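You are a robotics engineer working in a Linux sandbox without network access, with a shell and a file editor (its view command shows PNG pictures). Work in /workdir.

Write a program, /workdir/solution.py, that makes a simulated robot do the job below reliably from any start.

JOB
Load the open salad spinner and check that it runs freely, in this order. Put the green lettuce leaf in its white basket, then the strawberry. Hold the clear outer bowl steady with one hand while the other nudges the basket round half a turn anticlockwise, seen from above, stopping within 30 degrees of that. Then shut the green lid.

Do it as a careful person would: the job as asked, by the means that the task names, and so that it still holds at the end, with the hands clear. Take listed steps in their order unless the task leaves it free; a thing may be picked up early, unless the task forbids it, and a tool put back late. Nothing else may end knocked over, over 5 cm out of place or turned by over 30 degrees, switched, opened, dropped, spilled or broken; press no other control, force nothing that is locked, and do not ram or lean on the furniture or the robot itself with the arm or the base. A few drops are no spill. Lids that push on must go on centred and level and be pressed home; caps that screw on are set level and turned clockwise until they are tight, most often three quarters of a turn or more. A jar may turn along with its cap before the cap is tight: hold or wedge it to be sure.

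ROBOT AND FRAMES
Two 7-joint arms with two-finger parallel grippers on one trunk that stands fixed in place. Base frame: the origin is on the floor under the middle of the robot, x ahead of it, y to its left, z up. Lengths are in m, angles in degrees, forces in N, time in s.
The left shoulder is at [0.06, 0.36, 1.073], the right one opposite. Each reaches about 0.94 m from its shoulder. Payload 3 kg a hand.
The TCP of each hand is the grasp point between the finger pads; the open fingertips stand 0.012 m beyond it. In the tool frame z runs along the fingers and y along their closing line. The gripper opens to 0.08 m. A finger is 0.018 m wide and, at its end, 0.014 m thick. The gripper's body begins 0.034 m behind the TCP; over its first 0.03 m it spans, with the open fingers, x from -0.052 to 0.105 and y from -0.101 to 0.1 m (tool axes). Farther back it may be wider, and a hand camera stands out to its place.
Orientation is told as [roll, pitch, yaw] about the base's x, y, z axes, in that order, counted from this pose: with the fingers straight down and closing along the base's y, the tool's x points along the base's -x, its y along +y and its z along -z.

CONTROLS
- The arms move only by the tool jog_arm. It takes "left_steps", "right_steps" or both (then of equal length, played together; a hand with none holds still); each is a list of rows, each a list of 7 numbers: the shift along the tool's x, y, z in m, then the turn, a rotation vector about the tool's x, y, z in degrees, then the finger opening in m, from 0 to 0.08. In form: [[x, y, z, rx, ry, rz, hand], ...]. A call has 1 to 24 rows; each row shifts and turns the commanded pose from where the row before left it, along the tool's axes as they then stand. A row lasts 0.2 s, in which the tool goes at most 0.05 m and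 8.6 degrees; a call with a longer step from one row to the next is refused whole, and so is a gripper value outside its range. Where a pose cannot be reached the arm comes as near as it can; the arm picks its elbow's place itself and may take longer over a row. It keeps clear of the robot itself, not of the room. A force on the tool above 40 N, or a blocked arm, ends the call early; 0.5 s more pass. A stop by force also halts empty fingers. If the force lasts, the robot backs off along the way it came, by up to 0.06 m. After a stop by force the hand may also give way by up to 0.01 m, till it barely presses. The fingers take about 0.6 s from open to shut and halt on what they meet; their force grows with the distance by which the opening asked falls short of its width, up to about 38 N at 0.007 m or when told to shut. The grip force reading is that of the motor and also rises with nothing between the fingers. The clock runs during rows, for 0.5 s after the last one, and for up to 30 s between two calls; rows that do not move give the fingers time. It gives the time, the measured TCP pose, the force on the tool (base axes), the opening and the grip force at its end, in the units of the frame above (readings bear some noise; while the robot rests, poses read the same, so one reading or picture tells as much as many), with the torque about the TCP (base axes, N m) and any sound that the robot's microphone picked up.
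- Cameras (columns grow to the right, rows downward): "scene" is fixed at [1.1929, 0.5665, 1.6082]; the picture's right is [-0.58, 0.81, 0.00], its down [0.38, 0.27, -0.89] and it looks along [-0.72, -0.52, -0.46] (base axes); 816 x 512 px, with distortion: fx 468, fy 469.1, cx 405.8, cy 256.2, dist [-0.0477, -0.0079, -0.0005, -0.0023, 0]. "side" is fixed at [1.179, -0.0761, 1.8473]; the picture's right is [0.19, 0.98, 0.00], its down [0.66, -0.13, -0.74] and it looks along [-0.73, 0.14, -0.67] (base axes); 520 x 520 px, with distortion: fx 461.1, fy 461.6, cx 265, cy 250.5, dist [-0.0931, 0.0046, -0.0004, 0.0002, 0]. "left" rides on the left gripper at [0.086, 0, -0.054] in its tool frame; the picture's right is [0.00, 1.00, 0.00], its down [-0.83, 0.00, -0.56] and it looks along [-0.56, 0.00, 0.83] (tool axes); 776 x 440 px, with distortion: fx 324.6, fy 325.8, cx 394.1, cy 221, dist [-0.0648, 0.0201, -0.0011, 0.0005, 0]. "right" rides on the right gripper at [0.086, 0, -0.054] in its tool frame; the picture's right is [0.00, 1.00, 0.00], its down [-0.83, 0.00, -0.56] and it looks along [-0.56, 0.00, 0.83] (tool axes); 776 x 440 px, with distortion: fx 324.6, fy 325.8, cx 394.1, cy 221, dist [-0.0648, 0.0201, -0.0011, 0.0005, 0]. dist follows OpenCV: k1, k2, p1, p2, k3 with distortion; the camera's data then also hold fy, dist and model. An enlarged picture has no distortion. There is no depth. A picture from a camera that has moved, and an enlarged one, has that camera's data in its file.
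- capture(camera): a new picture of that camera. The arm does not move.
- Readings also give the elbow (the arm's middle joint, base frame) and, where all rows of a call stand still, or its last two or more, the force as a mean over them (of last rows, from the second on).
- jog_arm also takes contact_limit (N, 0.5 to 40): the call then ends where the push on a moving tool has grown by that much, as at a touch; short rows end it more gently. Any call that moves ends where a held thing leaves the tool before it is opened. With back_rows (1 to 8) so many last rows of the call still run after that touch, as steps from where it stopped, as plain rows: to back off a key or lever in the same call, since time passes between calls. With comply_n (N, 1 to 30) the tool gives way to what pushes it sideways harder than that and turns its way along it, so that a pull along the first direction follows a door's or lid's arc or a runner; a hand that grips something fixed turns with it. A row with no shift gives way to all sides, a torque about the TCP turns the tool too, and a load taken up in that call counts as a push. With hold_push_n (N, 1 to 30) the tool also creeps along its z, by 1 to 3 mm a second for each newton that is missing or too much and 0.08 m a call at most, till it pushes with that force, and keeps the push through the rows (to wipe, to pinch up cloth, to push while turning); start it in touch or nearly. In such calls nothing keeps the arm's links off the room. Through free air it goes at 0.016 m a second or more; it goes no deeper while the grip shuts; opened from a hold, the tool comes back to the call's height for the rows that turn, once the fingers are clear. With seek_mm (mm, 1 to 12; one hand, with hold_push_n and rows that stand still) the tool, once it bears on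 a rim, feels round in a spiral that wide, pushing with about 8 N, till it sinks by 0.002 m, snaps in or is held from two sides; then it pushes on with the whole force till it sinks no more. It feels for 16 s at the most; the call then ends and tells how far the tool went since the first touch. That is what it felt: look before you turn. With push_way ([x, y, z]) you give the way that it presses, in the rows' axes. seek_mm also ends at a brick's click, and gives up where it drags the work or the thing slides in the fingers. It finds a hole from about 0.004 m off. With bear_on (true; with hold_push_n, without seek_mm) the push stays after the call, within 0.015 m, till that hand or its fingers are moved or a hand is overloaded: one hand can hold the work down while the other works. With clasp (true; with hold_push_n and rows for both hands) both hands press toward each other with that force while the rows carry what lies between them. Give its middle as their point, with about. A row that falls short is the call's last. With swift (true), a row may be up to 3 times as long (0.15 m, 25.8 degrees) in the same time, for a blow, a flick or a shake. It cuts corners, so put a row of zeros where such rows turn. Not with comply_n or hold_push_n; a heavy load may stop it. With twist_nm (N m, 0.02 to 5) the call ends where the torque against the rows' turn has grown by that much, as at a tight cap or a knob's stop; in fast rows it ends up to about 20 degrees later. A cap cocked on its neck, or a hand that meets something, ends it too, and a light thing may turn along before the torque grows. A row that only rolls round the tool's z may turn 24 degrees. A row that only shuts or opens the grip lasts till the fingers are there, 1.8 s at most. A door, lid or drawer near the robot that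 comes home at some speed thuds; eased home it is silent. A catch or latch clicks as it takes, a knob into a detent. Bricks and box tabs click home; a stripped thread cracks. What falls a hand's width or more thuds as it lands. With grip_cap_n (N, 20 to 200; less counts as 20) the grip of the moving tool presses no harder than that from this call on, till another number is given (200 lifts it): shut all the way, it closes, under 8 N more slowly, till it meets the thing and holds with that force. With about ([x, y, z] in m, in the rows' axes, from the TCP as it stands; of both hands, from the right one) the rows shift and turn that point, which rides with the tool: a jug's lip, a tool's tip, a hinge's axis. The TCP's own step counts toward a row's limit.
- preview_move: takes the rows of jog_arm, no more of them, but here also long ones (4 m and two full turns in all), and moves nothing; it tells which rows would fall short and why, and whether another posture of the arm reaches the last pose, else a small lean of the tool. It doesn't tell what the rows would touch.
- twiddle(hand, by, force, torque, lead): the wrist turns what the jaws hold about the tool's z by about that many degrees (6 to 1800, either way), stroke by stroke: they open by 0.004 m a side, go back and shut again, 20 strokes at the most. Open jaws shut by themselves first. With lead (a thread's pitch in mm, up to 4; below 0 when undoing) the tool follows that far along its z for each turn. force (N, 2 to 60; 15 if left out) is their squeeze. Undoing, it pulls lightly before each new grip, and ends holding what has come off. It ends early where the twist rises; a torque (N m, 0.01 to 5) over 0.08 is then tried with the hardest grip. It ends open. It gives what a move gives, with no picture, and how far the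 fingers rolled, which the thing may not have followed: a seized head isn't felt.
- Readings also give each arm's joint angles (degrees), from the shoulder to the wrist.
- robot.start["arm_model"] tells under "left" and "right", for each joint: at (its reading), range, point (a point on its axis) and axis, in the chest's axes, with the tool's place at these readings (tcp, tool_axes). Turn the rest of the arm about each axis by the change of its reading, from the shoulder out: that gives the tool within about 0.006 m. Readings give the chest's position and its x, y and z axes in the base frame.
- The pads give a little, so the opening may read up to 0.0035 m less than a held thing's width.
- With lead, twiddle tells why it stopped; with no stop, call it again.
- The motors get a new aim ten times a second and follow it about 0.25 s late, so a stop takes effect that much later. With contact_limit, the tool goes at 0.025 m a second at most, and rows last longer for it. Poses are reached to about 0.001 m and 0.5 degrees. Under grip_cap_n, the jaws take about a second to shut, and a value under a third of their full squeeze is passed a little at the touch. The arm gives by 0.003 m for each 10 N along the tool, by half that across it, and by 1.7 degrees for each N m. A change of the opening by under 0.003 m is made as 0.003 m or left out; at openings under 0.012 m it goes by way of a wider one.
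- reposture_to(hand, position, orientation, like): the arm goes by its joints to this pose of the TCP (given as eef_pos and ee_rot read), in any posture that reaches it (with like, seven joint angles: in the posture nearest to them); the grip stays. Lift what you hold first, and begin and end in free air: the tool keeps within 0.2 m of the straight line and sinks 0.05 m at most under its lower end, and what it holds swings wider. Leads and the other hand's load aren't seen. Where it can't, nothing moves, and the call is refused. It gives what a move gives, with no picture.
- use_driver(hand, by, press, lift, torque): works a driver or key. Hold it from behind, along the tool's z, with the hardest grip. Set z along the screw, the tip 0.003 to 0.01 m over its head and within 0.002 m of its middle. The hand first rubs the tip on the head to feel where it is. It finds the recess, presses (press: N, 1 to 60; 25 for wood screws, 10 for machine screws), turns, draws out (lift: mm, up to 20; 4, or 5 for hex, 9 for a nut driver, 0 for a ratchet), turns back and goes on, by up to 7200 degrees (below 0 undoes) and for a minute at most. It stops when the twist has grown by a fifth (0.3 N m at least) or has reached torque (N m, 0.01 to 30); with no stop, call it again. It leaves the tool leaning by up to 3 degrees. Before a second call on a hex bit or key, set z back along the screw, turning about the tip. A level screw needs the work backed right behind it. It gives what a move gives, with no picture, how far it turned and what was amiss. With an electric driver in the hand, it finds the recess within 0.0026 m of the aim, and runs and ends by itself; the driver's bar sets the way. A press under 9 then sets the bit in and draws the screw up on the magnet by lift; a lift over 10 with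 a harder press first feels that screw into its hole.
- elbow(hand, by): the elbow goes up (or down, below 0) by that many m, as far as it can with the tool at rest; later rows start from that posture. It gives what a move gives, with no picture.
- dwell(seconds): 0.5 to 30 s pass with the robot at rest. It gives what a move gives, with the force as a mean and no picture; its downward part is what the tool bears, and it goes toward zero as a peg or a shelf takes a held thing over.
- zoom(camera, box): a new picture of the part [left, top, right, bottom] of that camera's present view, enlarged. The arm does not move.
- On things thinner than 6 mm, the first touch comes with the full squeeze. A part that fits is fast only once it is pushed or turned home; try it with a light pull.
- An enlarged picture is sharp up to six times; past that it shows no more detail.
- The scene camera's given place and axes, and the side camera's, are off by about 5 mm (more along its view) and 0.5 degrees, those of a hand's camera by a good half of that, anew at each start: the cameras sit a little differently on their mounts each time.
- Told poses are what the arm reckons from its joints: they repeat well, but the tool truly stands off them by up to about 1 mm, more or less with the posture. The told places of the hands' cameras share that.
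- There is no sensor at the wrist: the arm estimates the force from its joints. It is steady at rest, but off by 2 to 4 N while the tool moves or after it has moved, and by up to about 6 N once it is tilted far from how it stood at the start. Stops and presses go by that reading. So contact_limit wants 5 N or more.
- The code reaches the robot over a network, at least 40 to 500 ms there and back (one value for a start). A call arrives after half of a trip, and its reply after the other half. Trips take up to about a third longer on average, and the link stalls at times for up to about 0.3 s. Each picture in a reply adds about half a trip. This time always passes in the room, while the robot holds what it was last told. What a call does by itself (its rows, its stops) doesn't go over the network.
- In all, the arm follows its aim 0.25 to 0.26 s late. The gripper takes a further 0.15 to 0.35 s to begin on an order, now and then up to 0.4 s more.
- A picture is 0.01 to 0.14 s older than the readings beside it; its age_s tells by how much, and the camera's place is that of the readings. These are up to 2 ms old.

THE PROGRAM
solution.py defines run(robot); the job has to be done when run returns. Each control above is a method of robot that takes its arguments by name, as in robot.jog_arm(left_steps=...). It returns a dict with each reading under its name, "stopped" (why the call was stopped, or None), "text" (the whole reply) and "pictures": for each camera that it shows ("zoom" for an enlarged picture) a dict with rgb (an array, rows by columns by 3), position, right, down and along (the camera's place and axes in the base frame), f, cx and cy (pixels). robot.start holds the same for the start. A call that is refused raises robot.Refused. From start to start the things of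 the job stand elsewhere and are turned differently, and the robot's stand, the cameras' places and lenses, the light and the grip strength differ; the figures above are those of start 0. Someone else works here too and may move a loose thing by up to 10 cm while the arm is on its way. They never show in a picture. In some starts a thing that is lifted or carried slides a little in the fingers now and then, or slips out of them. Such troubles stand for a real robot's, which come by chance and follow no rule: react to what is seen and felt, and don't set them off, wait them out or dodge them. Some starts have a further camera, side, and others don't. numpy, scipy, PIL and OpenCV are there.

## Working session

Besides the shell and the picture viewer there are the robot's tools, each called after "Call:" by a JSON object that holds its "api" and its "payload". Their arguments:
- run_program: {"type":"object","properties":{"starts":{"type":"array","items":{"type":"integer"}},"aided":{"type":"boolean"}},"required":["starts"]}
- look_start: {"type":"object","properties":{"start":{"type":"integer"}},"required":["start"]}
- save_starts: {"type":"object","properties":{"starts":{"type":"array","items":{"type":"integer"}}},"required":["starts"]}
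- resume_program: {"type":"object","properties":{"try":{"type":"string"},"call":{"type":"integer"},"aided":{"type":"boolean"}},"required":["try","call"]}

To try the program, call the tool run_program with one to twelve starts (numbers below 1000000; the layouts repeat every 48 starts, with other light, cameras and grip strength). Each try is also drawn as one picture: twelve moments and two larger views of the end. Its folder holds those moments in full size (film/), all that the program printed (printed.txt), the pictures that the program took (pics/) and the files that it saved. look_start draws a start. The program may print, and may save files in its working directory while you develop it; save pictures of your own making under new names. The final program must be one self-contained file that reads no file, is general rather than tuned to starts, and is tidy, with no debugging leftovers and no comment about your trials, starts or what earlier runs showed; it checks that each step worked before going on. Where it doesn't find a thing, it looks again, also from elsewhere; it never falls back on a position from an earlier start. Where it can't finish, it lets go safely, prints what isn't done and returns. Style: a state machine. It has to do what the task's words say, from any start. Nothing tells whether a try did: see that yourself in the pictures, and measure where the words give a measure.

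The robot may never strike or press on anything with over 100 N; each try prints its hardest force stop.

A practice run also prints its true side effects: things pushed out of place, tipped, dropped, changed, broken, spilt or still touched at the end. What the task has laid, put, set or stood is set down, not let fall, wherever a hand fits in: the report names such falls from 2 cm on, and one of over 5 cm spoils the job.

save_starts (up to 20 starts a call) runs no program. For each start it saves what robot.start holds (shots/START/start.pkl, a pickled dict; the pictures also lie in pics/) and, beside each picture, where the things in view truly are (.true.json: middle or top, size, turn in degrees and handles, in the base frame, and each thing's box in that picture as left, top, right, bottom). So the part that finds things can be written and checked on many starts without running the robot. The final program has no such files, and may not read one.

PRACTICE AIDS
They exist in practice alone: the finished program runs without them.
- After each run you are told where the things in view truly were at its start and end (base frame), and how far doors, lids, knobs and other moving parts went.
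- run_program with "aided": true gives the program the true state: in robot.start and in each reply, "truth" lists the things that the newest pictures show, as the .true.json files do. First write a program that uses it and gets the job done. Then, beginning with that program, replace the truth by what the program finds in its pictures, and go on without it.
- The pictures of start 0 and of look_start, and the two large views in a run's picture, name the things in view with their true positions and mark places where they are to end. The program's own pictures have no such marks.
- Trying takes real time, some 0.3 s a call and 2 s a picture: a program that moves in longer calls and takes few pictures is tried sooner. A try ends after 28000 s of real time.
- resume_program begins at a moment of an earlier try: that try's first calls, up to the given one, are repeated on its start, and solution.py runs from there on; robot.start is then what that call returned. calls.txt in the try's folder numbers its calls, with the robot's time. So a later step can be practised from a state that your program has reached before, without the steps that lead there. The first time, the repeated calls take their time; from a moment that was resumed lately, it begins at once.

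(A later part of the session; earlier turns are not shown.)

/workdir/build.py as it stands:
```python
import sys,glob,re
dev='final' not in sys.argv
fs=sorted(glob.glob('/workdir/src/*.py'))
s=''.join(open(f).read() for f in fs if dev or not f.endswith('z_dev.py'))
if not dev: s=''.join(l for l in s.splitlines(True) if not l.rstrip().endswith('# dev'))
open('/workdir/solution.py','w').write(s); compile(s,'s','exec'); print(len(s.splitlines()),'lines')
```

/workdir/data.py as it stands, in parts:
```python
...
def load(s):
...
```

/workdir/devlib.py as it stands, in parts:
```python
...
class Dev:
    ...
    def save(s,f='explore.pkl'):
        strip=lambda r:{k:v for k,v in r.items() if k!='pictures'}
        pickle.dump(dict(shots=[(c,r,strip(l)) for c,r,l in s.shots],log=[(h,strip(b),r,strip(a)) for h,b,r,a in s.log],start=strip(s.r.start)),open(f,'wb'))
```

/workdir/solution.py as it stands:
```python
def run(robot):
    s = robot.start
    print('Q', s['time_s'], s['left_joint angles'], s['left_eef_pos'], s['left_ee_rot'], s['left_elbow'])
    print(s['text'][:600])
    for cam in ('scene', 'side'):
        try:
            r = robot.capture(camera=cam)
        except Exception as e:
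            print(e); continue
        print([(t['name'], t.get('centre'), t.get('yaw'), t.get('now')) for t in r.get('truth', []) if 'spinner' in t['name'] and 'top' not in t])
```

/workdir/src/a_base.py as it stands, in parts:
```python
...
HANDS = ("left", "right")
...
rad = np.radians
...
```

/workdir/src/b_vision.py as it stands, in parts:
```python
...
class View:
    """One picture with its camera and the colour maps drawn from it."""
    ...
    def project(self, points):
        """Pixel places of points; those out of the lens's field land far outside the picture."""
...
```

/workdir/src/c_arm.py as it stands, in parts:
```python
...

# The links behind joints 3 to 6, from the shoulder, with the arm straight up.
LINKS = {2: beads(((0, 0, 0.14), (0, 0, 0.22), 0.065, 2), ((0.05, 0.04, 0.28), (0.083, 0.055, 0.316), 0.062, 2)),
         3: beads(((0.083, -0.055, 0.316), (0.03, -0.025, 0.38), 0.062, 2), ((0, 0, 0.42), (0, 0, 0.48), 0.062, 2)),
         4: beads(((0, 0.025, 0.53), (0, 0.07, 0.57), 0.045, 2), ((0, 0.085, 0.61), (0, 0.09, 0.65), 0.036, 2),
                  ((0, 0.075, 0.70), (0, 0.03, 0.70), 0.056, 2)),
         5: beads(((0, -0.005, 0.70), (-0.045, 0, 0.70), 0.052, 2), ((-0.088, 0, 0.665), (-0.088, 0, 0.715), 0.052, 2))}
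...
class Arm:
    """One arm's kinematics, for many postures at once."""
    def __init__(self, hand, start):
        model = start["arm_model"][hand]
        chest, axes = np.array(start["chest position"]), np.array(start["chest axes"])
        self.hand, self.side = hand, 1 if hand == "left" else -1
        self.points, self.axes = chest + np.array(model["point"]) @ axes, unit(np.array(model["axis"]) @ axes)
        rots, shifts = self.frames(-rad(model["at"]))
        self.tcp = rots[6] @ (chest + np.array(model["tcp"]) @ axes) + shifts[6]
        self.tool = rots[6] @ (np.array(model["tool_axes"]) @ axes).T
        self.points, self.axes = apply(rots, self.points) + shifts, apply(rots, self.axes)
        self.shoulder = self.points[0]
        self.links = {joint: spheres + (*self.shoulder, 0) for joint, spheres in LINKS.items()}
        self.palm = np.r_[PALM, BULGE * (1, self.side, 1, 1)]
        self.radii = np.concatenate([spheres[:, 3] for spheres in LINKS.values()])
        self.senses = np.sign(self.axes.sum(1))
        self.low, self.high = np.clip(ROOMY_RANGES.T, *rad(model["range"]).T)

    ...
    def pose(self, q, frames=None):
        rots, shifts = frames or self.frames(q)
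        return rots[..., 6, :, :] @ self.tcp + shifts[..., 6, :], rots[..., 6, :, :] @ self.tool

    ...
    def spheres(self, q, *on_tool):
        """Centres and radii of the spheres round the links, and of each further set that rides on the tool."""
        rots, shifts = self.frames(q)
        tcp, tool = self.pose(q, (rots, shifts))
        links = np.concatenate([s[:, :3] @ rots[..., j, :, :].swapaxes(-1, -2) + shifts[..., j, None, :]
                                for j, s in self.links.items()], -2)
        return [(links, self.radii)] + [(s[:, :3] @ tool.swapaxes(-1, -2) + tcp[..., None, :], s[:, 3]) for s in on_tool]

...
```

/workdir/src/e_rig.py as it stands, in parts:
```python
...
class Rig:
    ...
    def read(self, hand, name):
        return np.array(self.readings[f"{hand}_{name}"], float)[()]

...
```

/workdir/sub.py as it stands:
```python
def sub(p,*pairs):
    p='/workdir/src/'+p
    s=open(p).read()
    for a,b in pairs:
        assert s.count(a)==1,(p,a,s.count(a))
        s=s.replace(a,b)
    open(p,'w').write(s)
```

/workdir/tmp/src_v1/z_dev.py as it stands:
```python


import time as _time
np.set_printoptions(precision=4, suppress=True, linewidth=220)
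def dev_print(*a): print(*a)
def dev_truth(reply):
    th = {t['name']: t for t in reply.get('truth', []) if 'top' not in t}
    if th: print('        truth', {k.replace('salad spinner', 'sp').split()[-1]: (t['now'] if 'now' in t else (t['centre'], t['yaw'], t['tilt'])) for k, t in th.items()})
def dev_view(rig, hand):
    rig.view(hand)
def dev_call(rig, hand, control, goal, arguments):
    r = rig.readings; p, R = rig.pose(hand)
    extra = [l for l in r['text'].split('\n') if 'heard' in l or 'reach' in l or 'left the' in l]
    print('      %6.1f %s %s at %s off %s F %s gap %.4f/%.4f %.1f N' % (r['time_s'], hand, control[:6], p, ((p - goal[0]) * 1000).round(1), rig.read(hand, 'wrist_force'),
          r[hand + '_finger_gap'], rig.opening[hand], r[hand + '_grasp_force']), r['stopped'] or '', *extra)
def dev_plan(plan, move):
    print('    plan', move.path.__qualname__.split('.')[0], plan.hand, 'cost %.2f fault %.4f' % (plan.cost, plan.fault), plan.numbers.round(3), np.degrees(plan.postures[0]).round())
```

View /workdir/runs/016_start2/film.png

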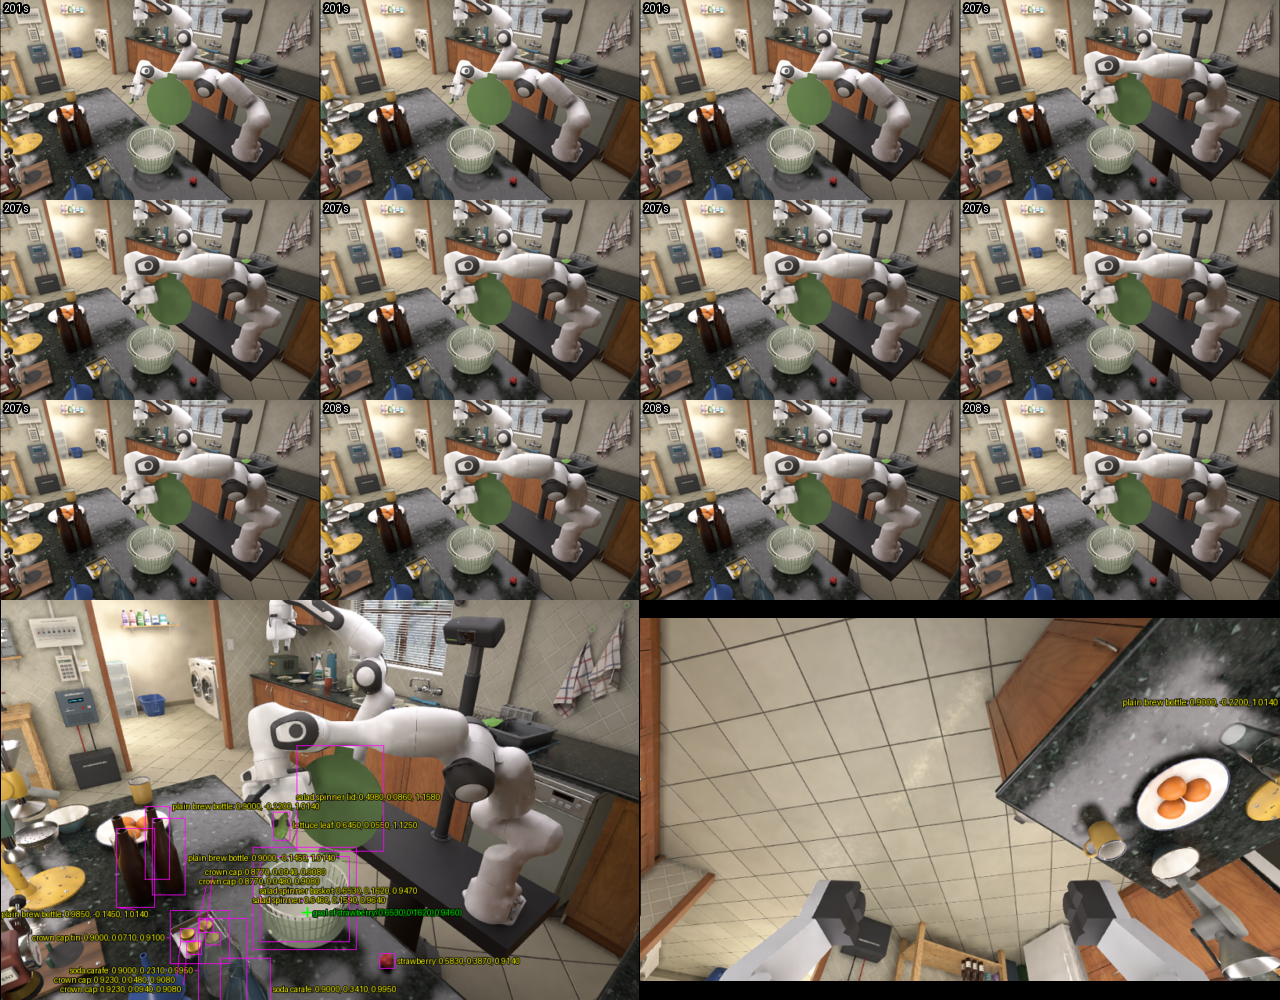

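```bash
cd /workdir && python build.py && cat >> solution.py <<'EOF'

def run(robot):
    import pickle
    d = pickle.load(open('/workdir/shots/2/start.pkl', 'rb')) if False else None
    a = np.array([-1.9, 35.1, 53.8, 72.4, -47.3, 99.8, -107.6]); b = np.array([-21.2, 38.4, 62.7, 77.5, -36.4, 109.7, -64.5])
    arm = Arm('left', robot.start)
    for k in np.linspace(0, 1, 7)[1:]:
        q = a + k * (b - a); p, R = arm.pose(rad(q))
        r = robot.reposture_to(hand='left', position=p.tolist(), orientation=Rotation.from_matrix(R @ FINGERS_DOWN).as_euler('xyz', degrees=True).tolist(), like=q.tolist())
        print('%.2f' % k, r['time_s'], r['left_joint angles'], r['left_eef_pos'], r['left_wrist_force'], r['stopped'], [l for l in r['text'].split('\n') if 'heard' in l or 'sound' in l])
        r = robot.capture(camera='scene')
        print('   ', [(t['name'][13:], t.get('centre'), t.get('yaw'), t.get('now')) for t in r.get('truth', []) if 'spinner' in t['name'] and 'top' not in t])
EOF
grep -n "arm_model" -r src | head
```

```text
1449 lines
src/c_arm.py:40:        model = start["arm_model"][hand]
```

Call:
{"api": "resume_program", "payload": {"try": "runs/013_start2", "call": 99, "aided": true}}

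```text
start 2: the program ran to its end; ended at 218 s after 12 calls; force stops 0; side effects: leaf broken; leaf is still touched; picture: runs/018_start2/film.png
truly, at the start (base frame, m): lettuce leaf middle [0.543, -0.353, 0.904], turned -79.0 degrees; salad spinner basket top [0.653, 0.162, 0.916], turned 116.0 degrees; strawberry middle [0.583, 0.387, 0.914], turned 49.0 degrees; salad spinner middle [0.646, 0.159, 0.964], turned 116.0 degrees; salad spinner basket middle [0.653, 0.162, 0.947], turned to -0.0 degrees (shut 0.0, open 360.0); salad spinner lid middle [0.498, 0.086, 1.158], turned to 105.0 degrees (shut 0.0, open 105.0); salad spinner crank middle [0.466, 0.07, 1.103], turned to -0.0 degrees (shut 0.0, open 360.0)
truly, at the end (base frame, m): lettuce leaf middle [0.622, 0.172, 1.087], turned 7.0 degrees; salad spinner basket top [0.594, 0.15, 0.916], turned 79.0 degrees; strawberry middle [0.583, 0.387, 0.914], turned 49.0 degrees; salad spinner middle [0.587, 0.152, 0.964], turned 79.0 degrees; salad spinner basket middle [0.594, 0.15, 0.947], turned to 0.8 degrees (shut 0.0, open 360.0); salad spinner lid middle [0.498, 0.169, 1.158], turned to 73.4 degrees (shut 0.0, open 105.0); salad spinner crank middle [0.441, 0.184, 1.13], turned to 4.1 degrees (shut 0.0, open 360.0); soda carafe middle [0.9, 0.231, 0.995], turned -90.0 degrees; crown cap middle [0.877, 0.094, 0.908], turned 90.0 degrees; crown cap middle [0.877, 0.048, 0.908], turned 90.0 degrees; soda carafe middle [0.9, 0.341, 0.995], turned -90.0 degrees; crown cap tin middle [0.9, 0.071, 0.91], turned 94.0 degrees; crown cap middle [0.923, 0.094, 0.908], turned 90.0 degrees; crown cap middle [0.923, 0.048, 0.908], turned 90.0 degrees; funnel middle [1.02, 0.171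, 0.962], turned 130.0 degrees; plain brew bottle middle [0.9, -0.145, 1.014], turned -90.0 degrees
truly, parts that move: salad spinner basket turns from 0 (shut) to 360 (open) degrees: -0 at the start, -0 to -0 on the way, 0 at the end; salad spinner lid turns from 0 (shut) to 105 (open) degrees: 105 at the start, 73.4 to 105 on the way, 73.4 at the end; salad spinner crank turns from 0 (shut) to 360 (open) degrees: -0 at the start, -0 to 4.1 on the way, 4.1 at the end; salad spinner basket turns from 0 (shut) to 360 (open) degrees: 1 at the start, 1 to 1 on the way, 1 at the end; salad spinner basket turns from 0 (shut) to 360 (open) degrees: 1.4 at the start, 1.4 to 1.4 on the way, 1.4 at the end; salad spinner basket turns from 0 (shut) to 360 (open) degrees: 3.7 at the start, 3.7 to 3.7 on the way, 3.7 at the end; salad spinner basket turns from 0 (shut) to 360 (open) degrees: 2.5 at the start, 2.4 to 2.5 on the way, 2.4 at the end; salad spinner basket turns from 0 (shut) to 360 (open) degrees: 2.6 at the start, 0.8 to 2.6 on the way, 0.8 at the end
0.17 207.7 [-3.9, 34.4, 52.8, 73.6, -43.8, 100.5, -101.1] [0.6459, 0.0778, 1.1287] [0.2, 0.6, -1.2] None []
    [('', [0.646, 0.159, 0.964], 116.0, None), (' basket', [0.653, 0.162, 0.947], None, 0.0), (' lid', [0.505, 0.089, 1.16], None, 101.7)]
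0.33 209.6 [-9.0, 36.3, 57.7, 74.5, -44.1, 102.9, -92.9] [0.6438, 0.0988, 1.1205] [0.9, 0.6, -1.8] None []
    [('', [0.644, 0.157, 0.964], 114.0, None), (' basket', [0.651, 0.16, 0.947], None, 1.0), (' lid', [0.51, 0.097, 1.162], None, 96.9)]
0.50 211.5 [-10.8, 35.7, 56.5, 75.3, -40.6, 103.9, -86.5] [0.6404, 0.1195, 1.1139] [0.3, -0.5, -1.5] None []
    [('', [0.637, 0.153, 0.964], 109.0, None), (' basket', [0.644, 0.156, 0.947], None, 1.4), (' lid', [0.509, 0.109, 1.163], None, 92.1)]
0.67 213.5 [-15.2, 37.8, 60.7, 75.8, -40.8, 106.8, -78.4] [0.6354, 0.1383, 1.108] [0.8, -0.5, 0.1] None []
    [('', [0.626, 0.15, 0.964], 102.0, None), (' basket', [0.633, 0.151, 0.947], None, 3.7), (' lid', [0.507, 0.125, 1.163], None, 86.3)]
0.83 215.3 [-17.3, 36.8, 59.6, 77.0, -37.2, 107.2, -72.2] [0.6302, 0.157, 1.1032] [0.0, -1.5, -1.0] None []
    [('', [0.612, 0.149, 0.964], 93.0, None), (' basket', [0.619, 0.149, 0.947], None, 2.4), (' lid', [0.503, 0.142, 1.162], None, 81.0)]
1.00 217.3 [-21.6, 38.4, 63.1, 77.7, -36.5, 109.5, -64.5] [0.6244, 0.176, 1.0997] [-0.5, 0.0, -0.1] None []
    [('', [0.587, 0.152, 0.964], 79.0, None), (' basket', [0.594, 0.15, 0.947], None, 0.8), (' lid', [0.498, 0.169, 1.158], None, 73.4), (' crank', [0.441, 0.184, 1.13], None, 4.1)]
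```

```bash
cd /workdir && ls runs/018_start2/pics runs/016_start2/pics runs/017_start2/pics && python - <<'EOF'
from PIL import Image
import glob
fs=sorted(glob.glob('runs/018_start2/pics/*scene.png'))
ims=[Image.open(f).crop((290,130,590,400)).resize((600,540),Image.LANCZOS) for f in fs]
W=Image.new('RGB',(1800,1080))
for i,im in enumerate(ims): W.paste(im,(i%3*600,i//3*540))
W.save('tmp/a.png')
fs=glob.glob('runs/016_start2/pics/*side.png')+glob.glob('runs/017_start2/pics/*side.png')
W=Image.new('RGB',(1800,900))
for i,f in enumerate(fs): W.paste(Image.open(f).crop((120,60,420,360)).resize((900,900),Image.LANCZOS),(i*900,0))
W.save('tmp/b.png')
EOF
```

```text
runs/016_start2/pics:
129_scene.json
129_scene.png
130_side.json
130_side.png

runs/017_start2/pics:
130_scene.json
130_scene.png
131_side.json
131_side.png

runs/018_start2/pics:
130_scene.json
130_scene.png
132_scene.json
132_scene.png
134_scene.json
134_scene.png
136_scene.json
136_scene.png
138_scene.json
138_scene.png
140_scene.json
140_scene.png
```

View /workdir/tmp/a.png

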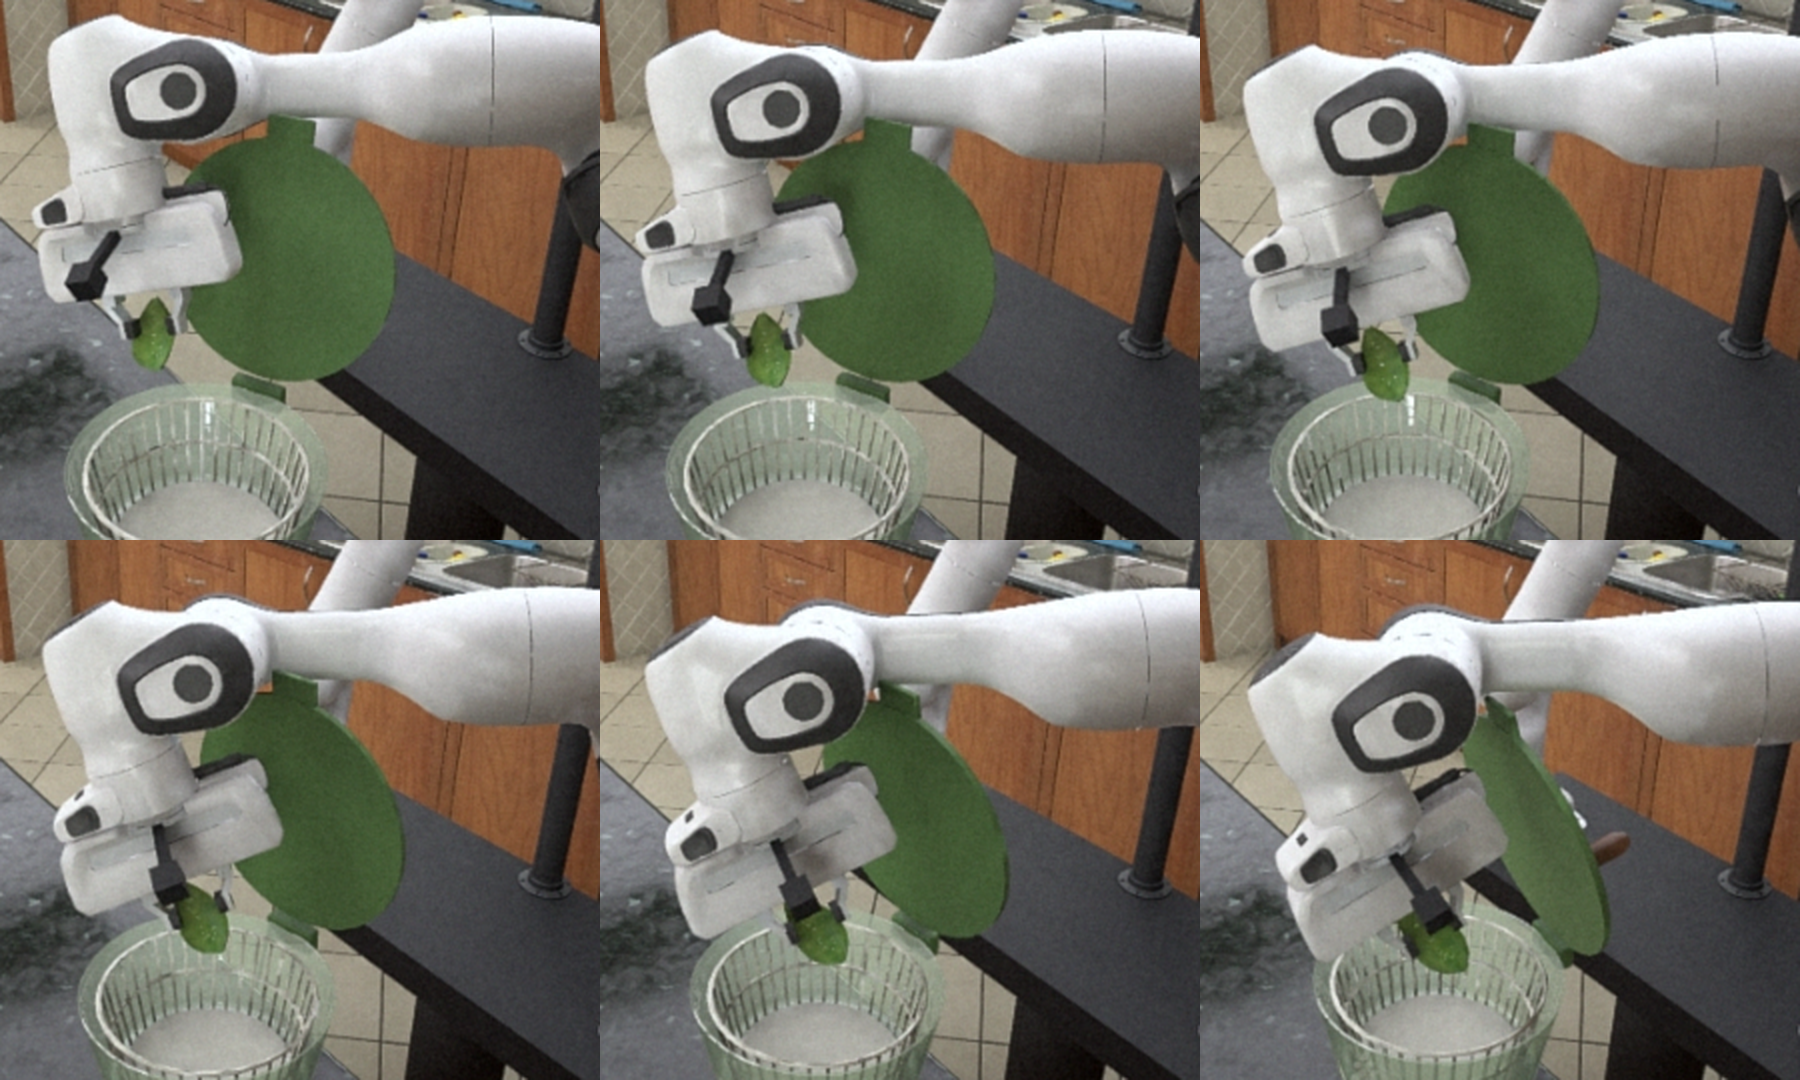

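View /workdir/tmp/b.png

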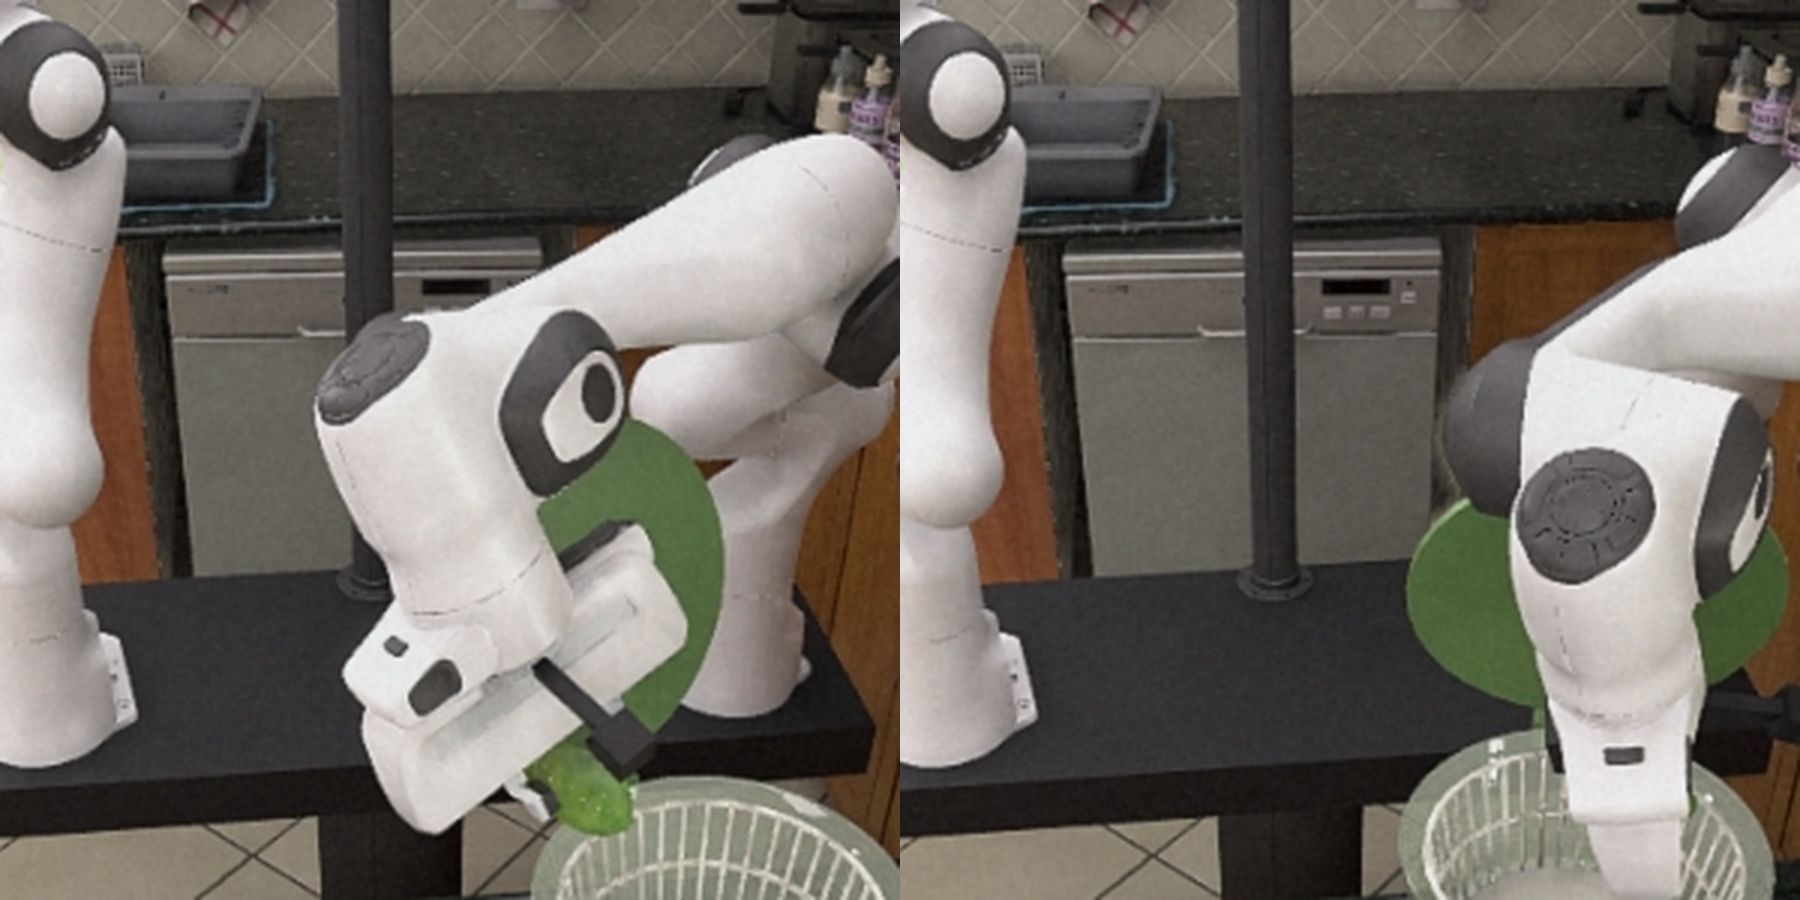

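```bash
cd /workdir && export OMP_NUM_THREADS=1 OPENBLAS_NUM_THREADS=1 && cat > t19.py <<'EOF'
exec(''.join(open('src/'+f).read() for f in('a_base.py','b_vision.py','c_arm.py','d_moves.py')))
from data import load
import json
from PIL import Image, ImageDraw
np.set_printoptions(precision=3,suppress=True,linewidth=200)
d,T=load(2); arms={h:Arm(h,d) for h in HANDS}
for h in HANDS: print(h, arms[h].axes.round(2).tolist(), (arms[h].points-arms[h].shoulder).round(3).tolist(), arms[h].tool.round(2).tolist())
qr=rad([-54.1, -25.1, -0.4, 82.1, -0.2, 122.0, 0.2])
W=Image.new('RGB',(1800,1800))
for i,(f,q,cam,box) in enumerate([('runs/016_start2/pics/130_side.png',[-1.9, 35.1, 53.8, 72.4, -47.3, 99.8, -107.6],'side',(60,0,460,400)),
   ('runs/017_start2/pics/131_side.png',[-21.2, 38.4, 62.7, 77.5, -36.4, 109.7, -64.5],'side',(60,0,460,400)),
   ('runs/016_start2/pics/129_scene.png',[-1.9, 35.1, 53.8, 72.4, -47.3, 99.8, -107.6],'scene',(290,0,690,400)),
   ('runs/017_start2/pics/130_scene.png',[-21.2, 38.4, 62.7, 77.5, -36.4, 109.7, -64.5],'scene',(290,0,690,400))]):
    v=View(d['pictures'][cam]); im=Image.open(f).crop(box).resize((900,900),Image.LANCZOS); D=ImageDraw.Draw(im); k=900/400
    for h,qq in(('left',rad(q)),('right',qr)):
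        (c,r),=arms[h].spheres(qq)
        for j,(p,rr) in enumerate(zip(c,r)):
            u=(v.project(p)-box[:2])*k; R=rr*v.focal[0]/((p-v.position)@v.axes[2])*k
            D.ellipse([u[0]-R,u[1]-R,u[0]+R,u[1]+R],outline='red' if 8<=j<14 else 'blue'); D.text(tuple(u),str(j),fill='red')
    W.paste(im,(i%2*900,i//2*900))
W.save('tmp/a.png')
EOF
python t19.py
```

```text
left [[0.0, 0.0, -1.0], [-0.0, 1.0, 0.0], [-0.0, -0.0, -1.0], [-0.0, 1.0, -0.0], [0.0, -0.0, -1.0], [-0.0, 1.0, -0.0], [0.0, 0.0, -1.0]] [[0.0, 0.0, 0.0], [0.0, 0.0, 0.0], [0.0, 0.0, 0.316], [0.082, 0.0, 0.316], [0.0, 0.0, 0.7], [0.0, 0.0, 0.7], [-0.088, -0.0, 0.807]] [[1.0, -0.0, -0.0], [0.0, 1.0, -0.0], [0.0, 0.0, 1.0]]
right [[0.0, 0.0, 1.0], [-0.0, 1.0, 0.0], [-0.0, -0.0, 1.0], [-0.0, 1.0, 0.0], [0.0, -0.0, 1.0], [-0.0, 1.0, 0.0], [0.0, -0.0, 1.0]] [[0.0, 0.0, 0.0], [0.0, -0.0, 0.0], [0.0, -0.0, 0.316], [0.082, -0.0, 0.316], [0.0, 0.0, 0.7], [0.0, 0.0, 0.7], [-0.088, 0.0, 0.807]] [[1.0, -0.0, 0.0], [0.0, 1.0, -0.0], [-0.0, 0.0, 1.0]]
```

View /workdir/tmp/a.png

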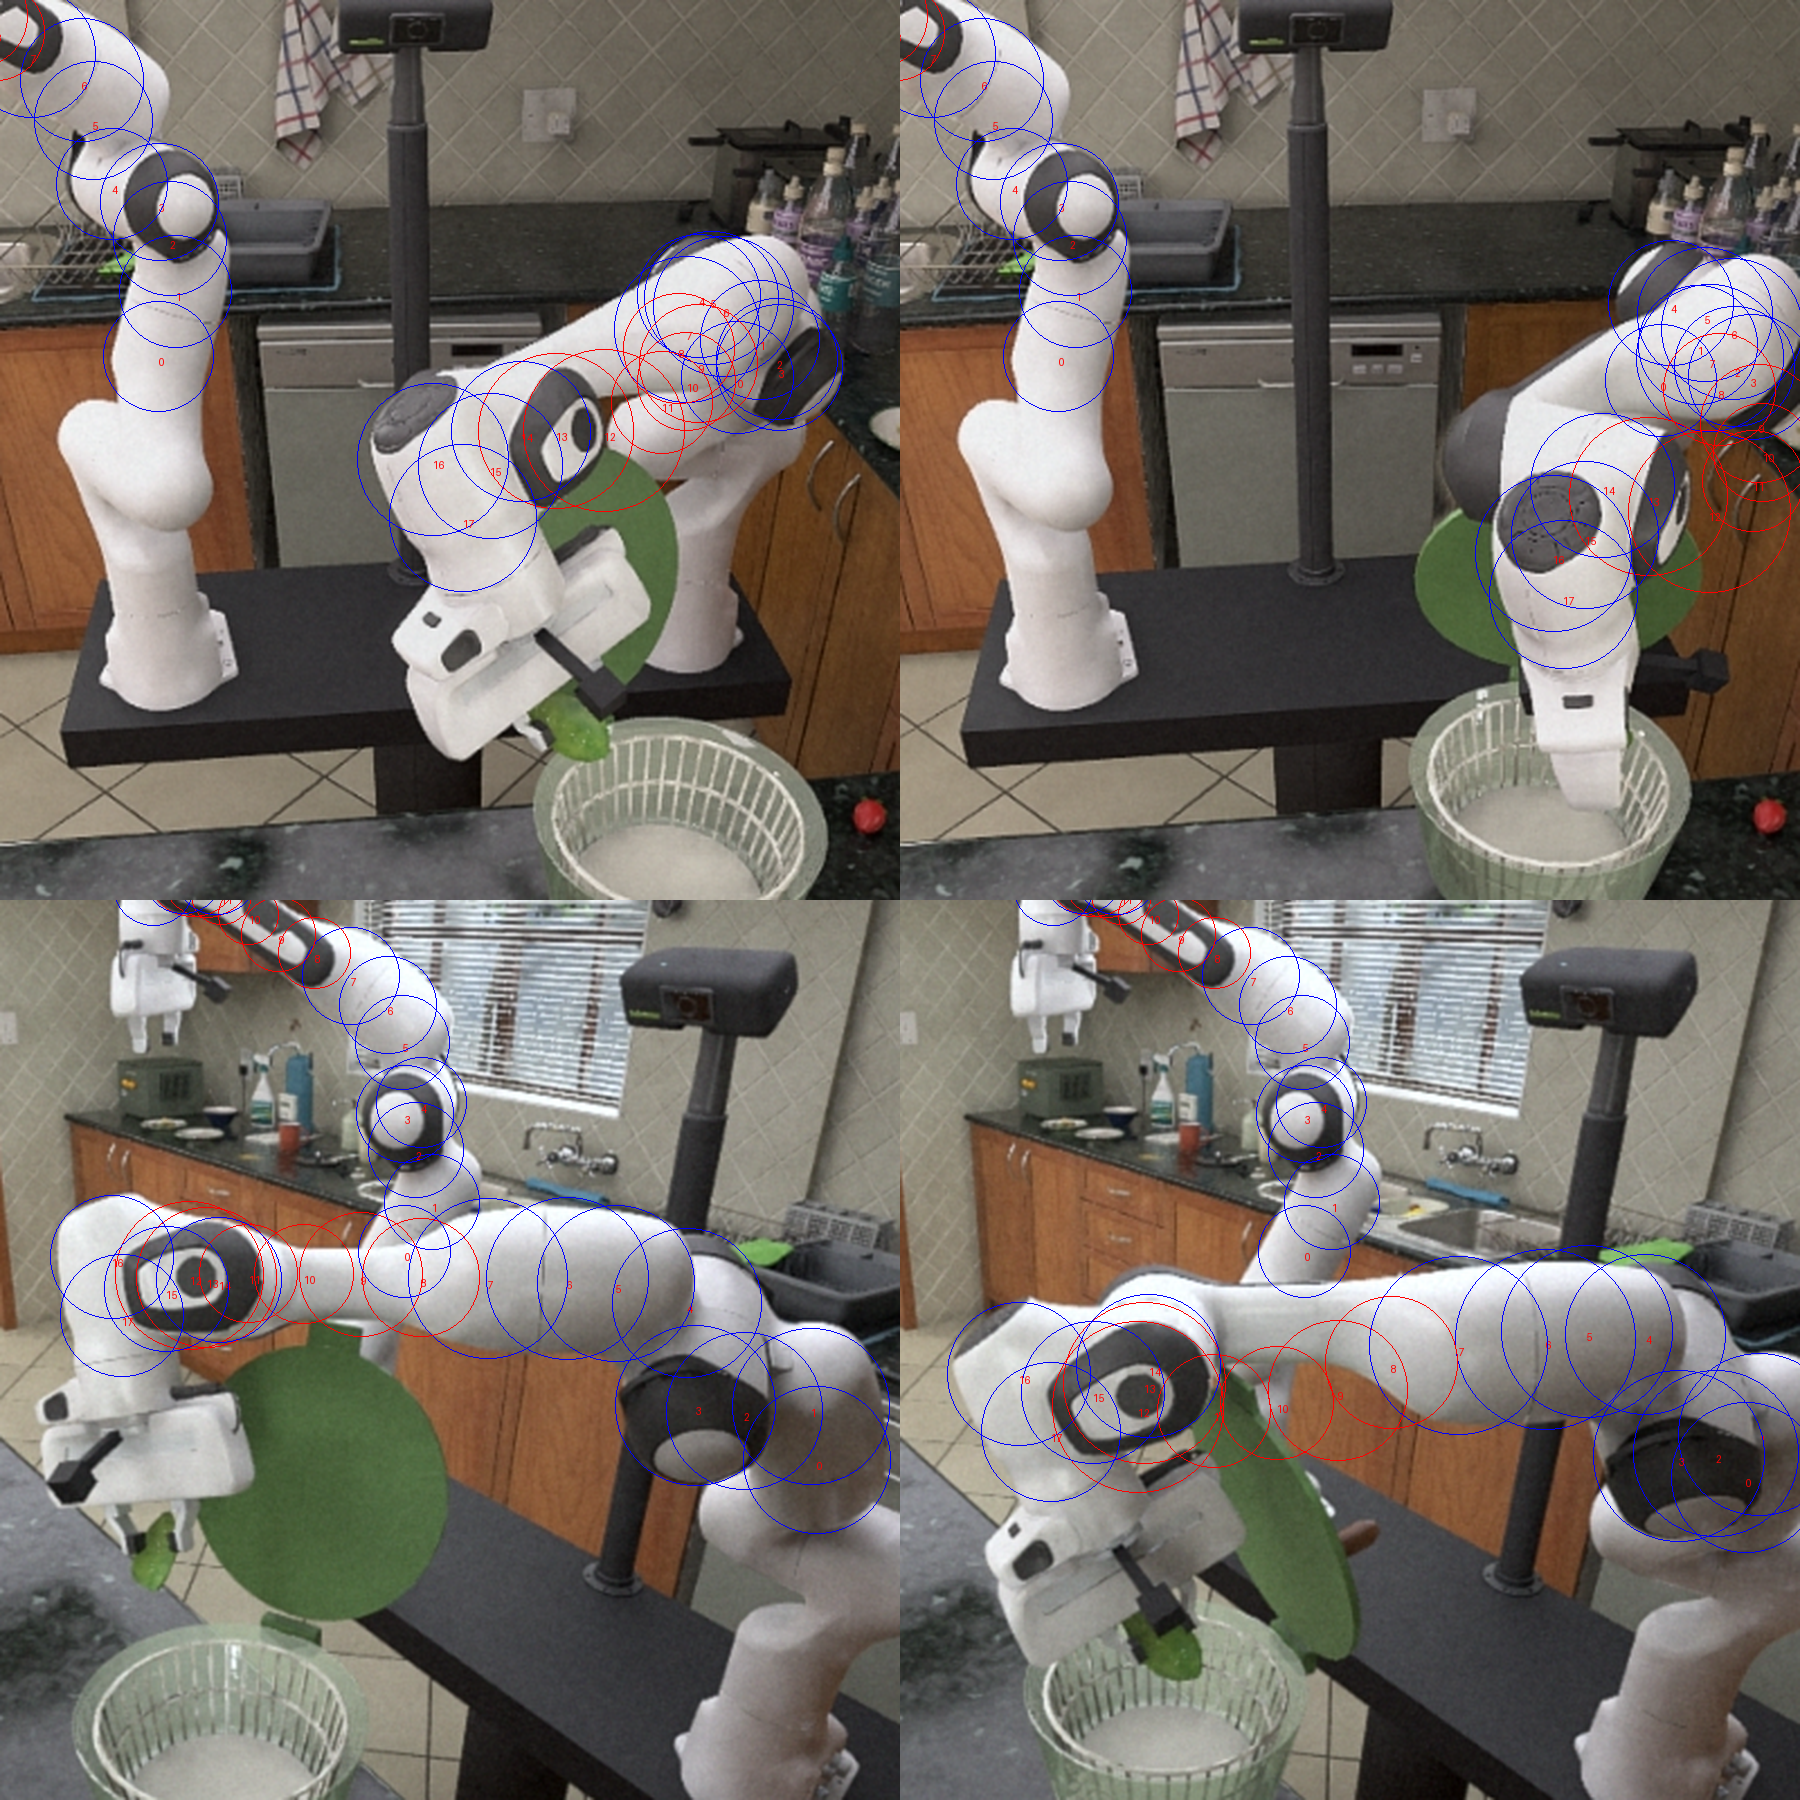

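```bash
cd /workdir && export OMP_NUM_THREADS=1 OPENBLAS_NUM_THREADS=1 && python - <<'EOF'
from sub import sub
sub('c_arm.py',
 ("# The links behind joints 3 to 6, from the shoulder, with the arm straight up.","# The right arm's links behind joints 3 to 6, from the shoulder, with the arm straight up.  The left is its mirror image."),
 ("{joint: spheres + (*self.shoulder, 0) for joint, spheres in LINKS.items()}","{joint: spheres * (1, -self.side, 1, 1) + (*self.shoulder, 0) for joint, spheres in LINKS.items()}"))
EOF
python t19.py >/dev/null
```

```text
(no output)
```

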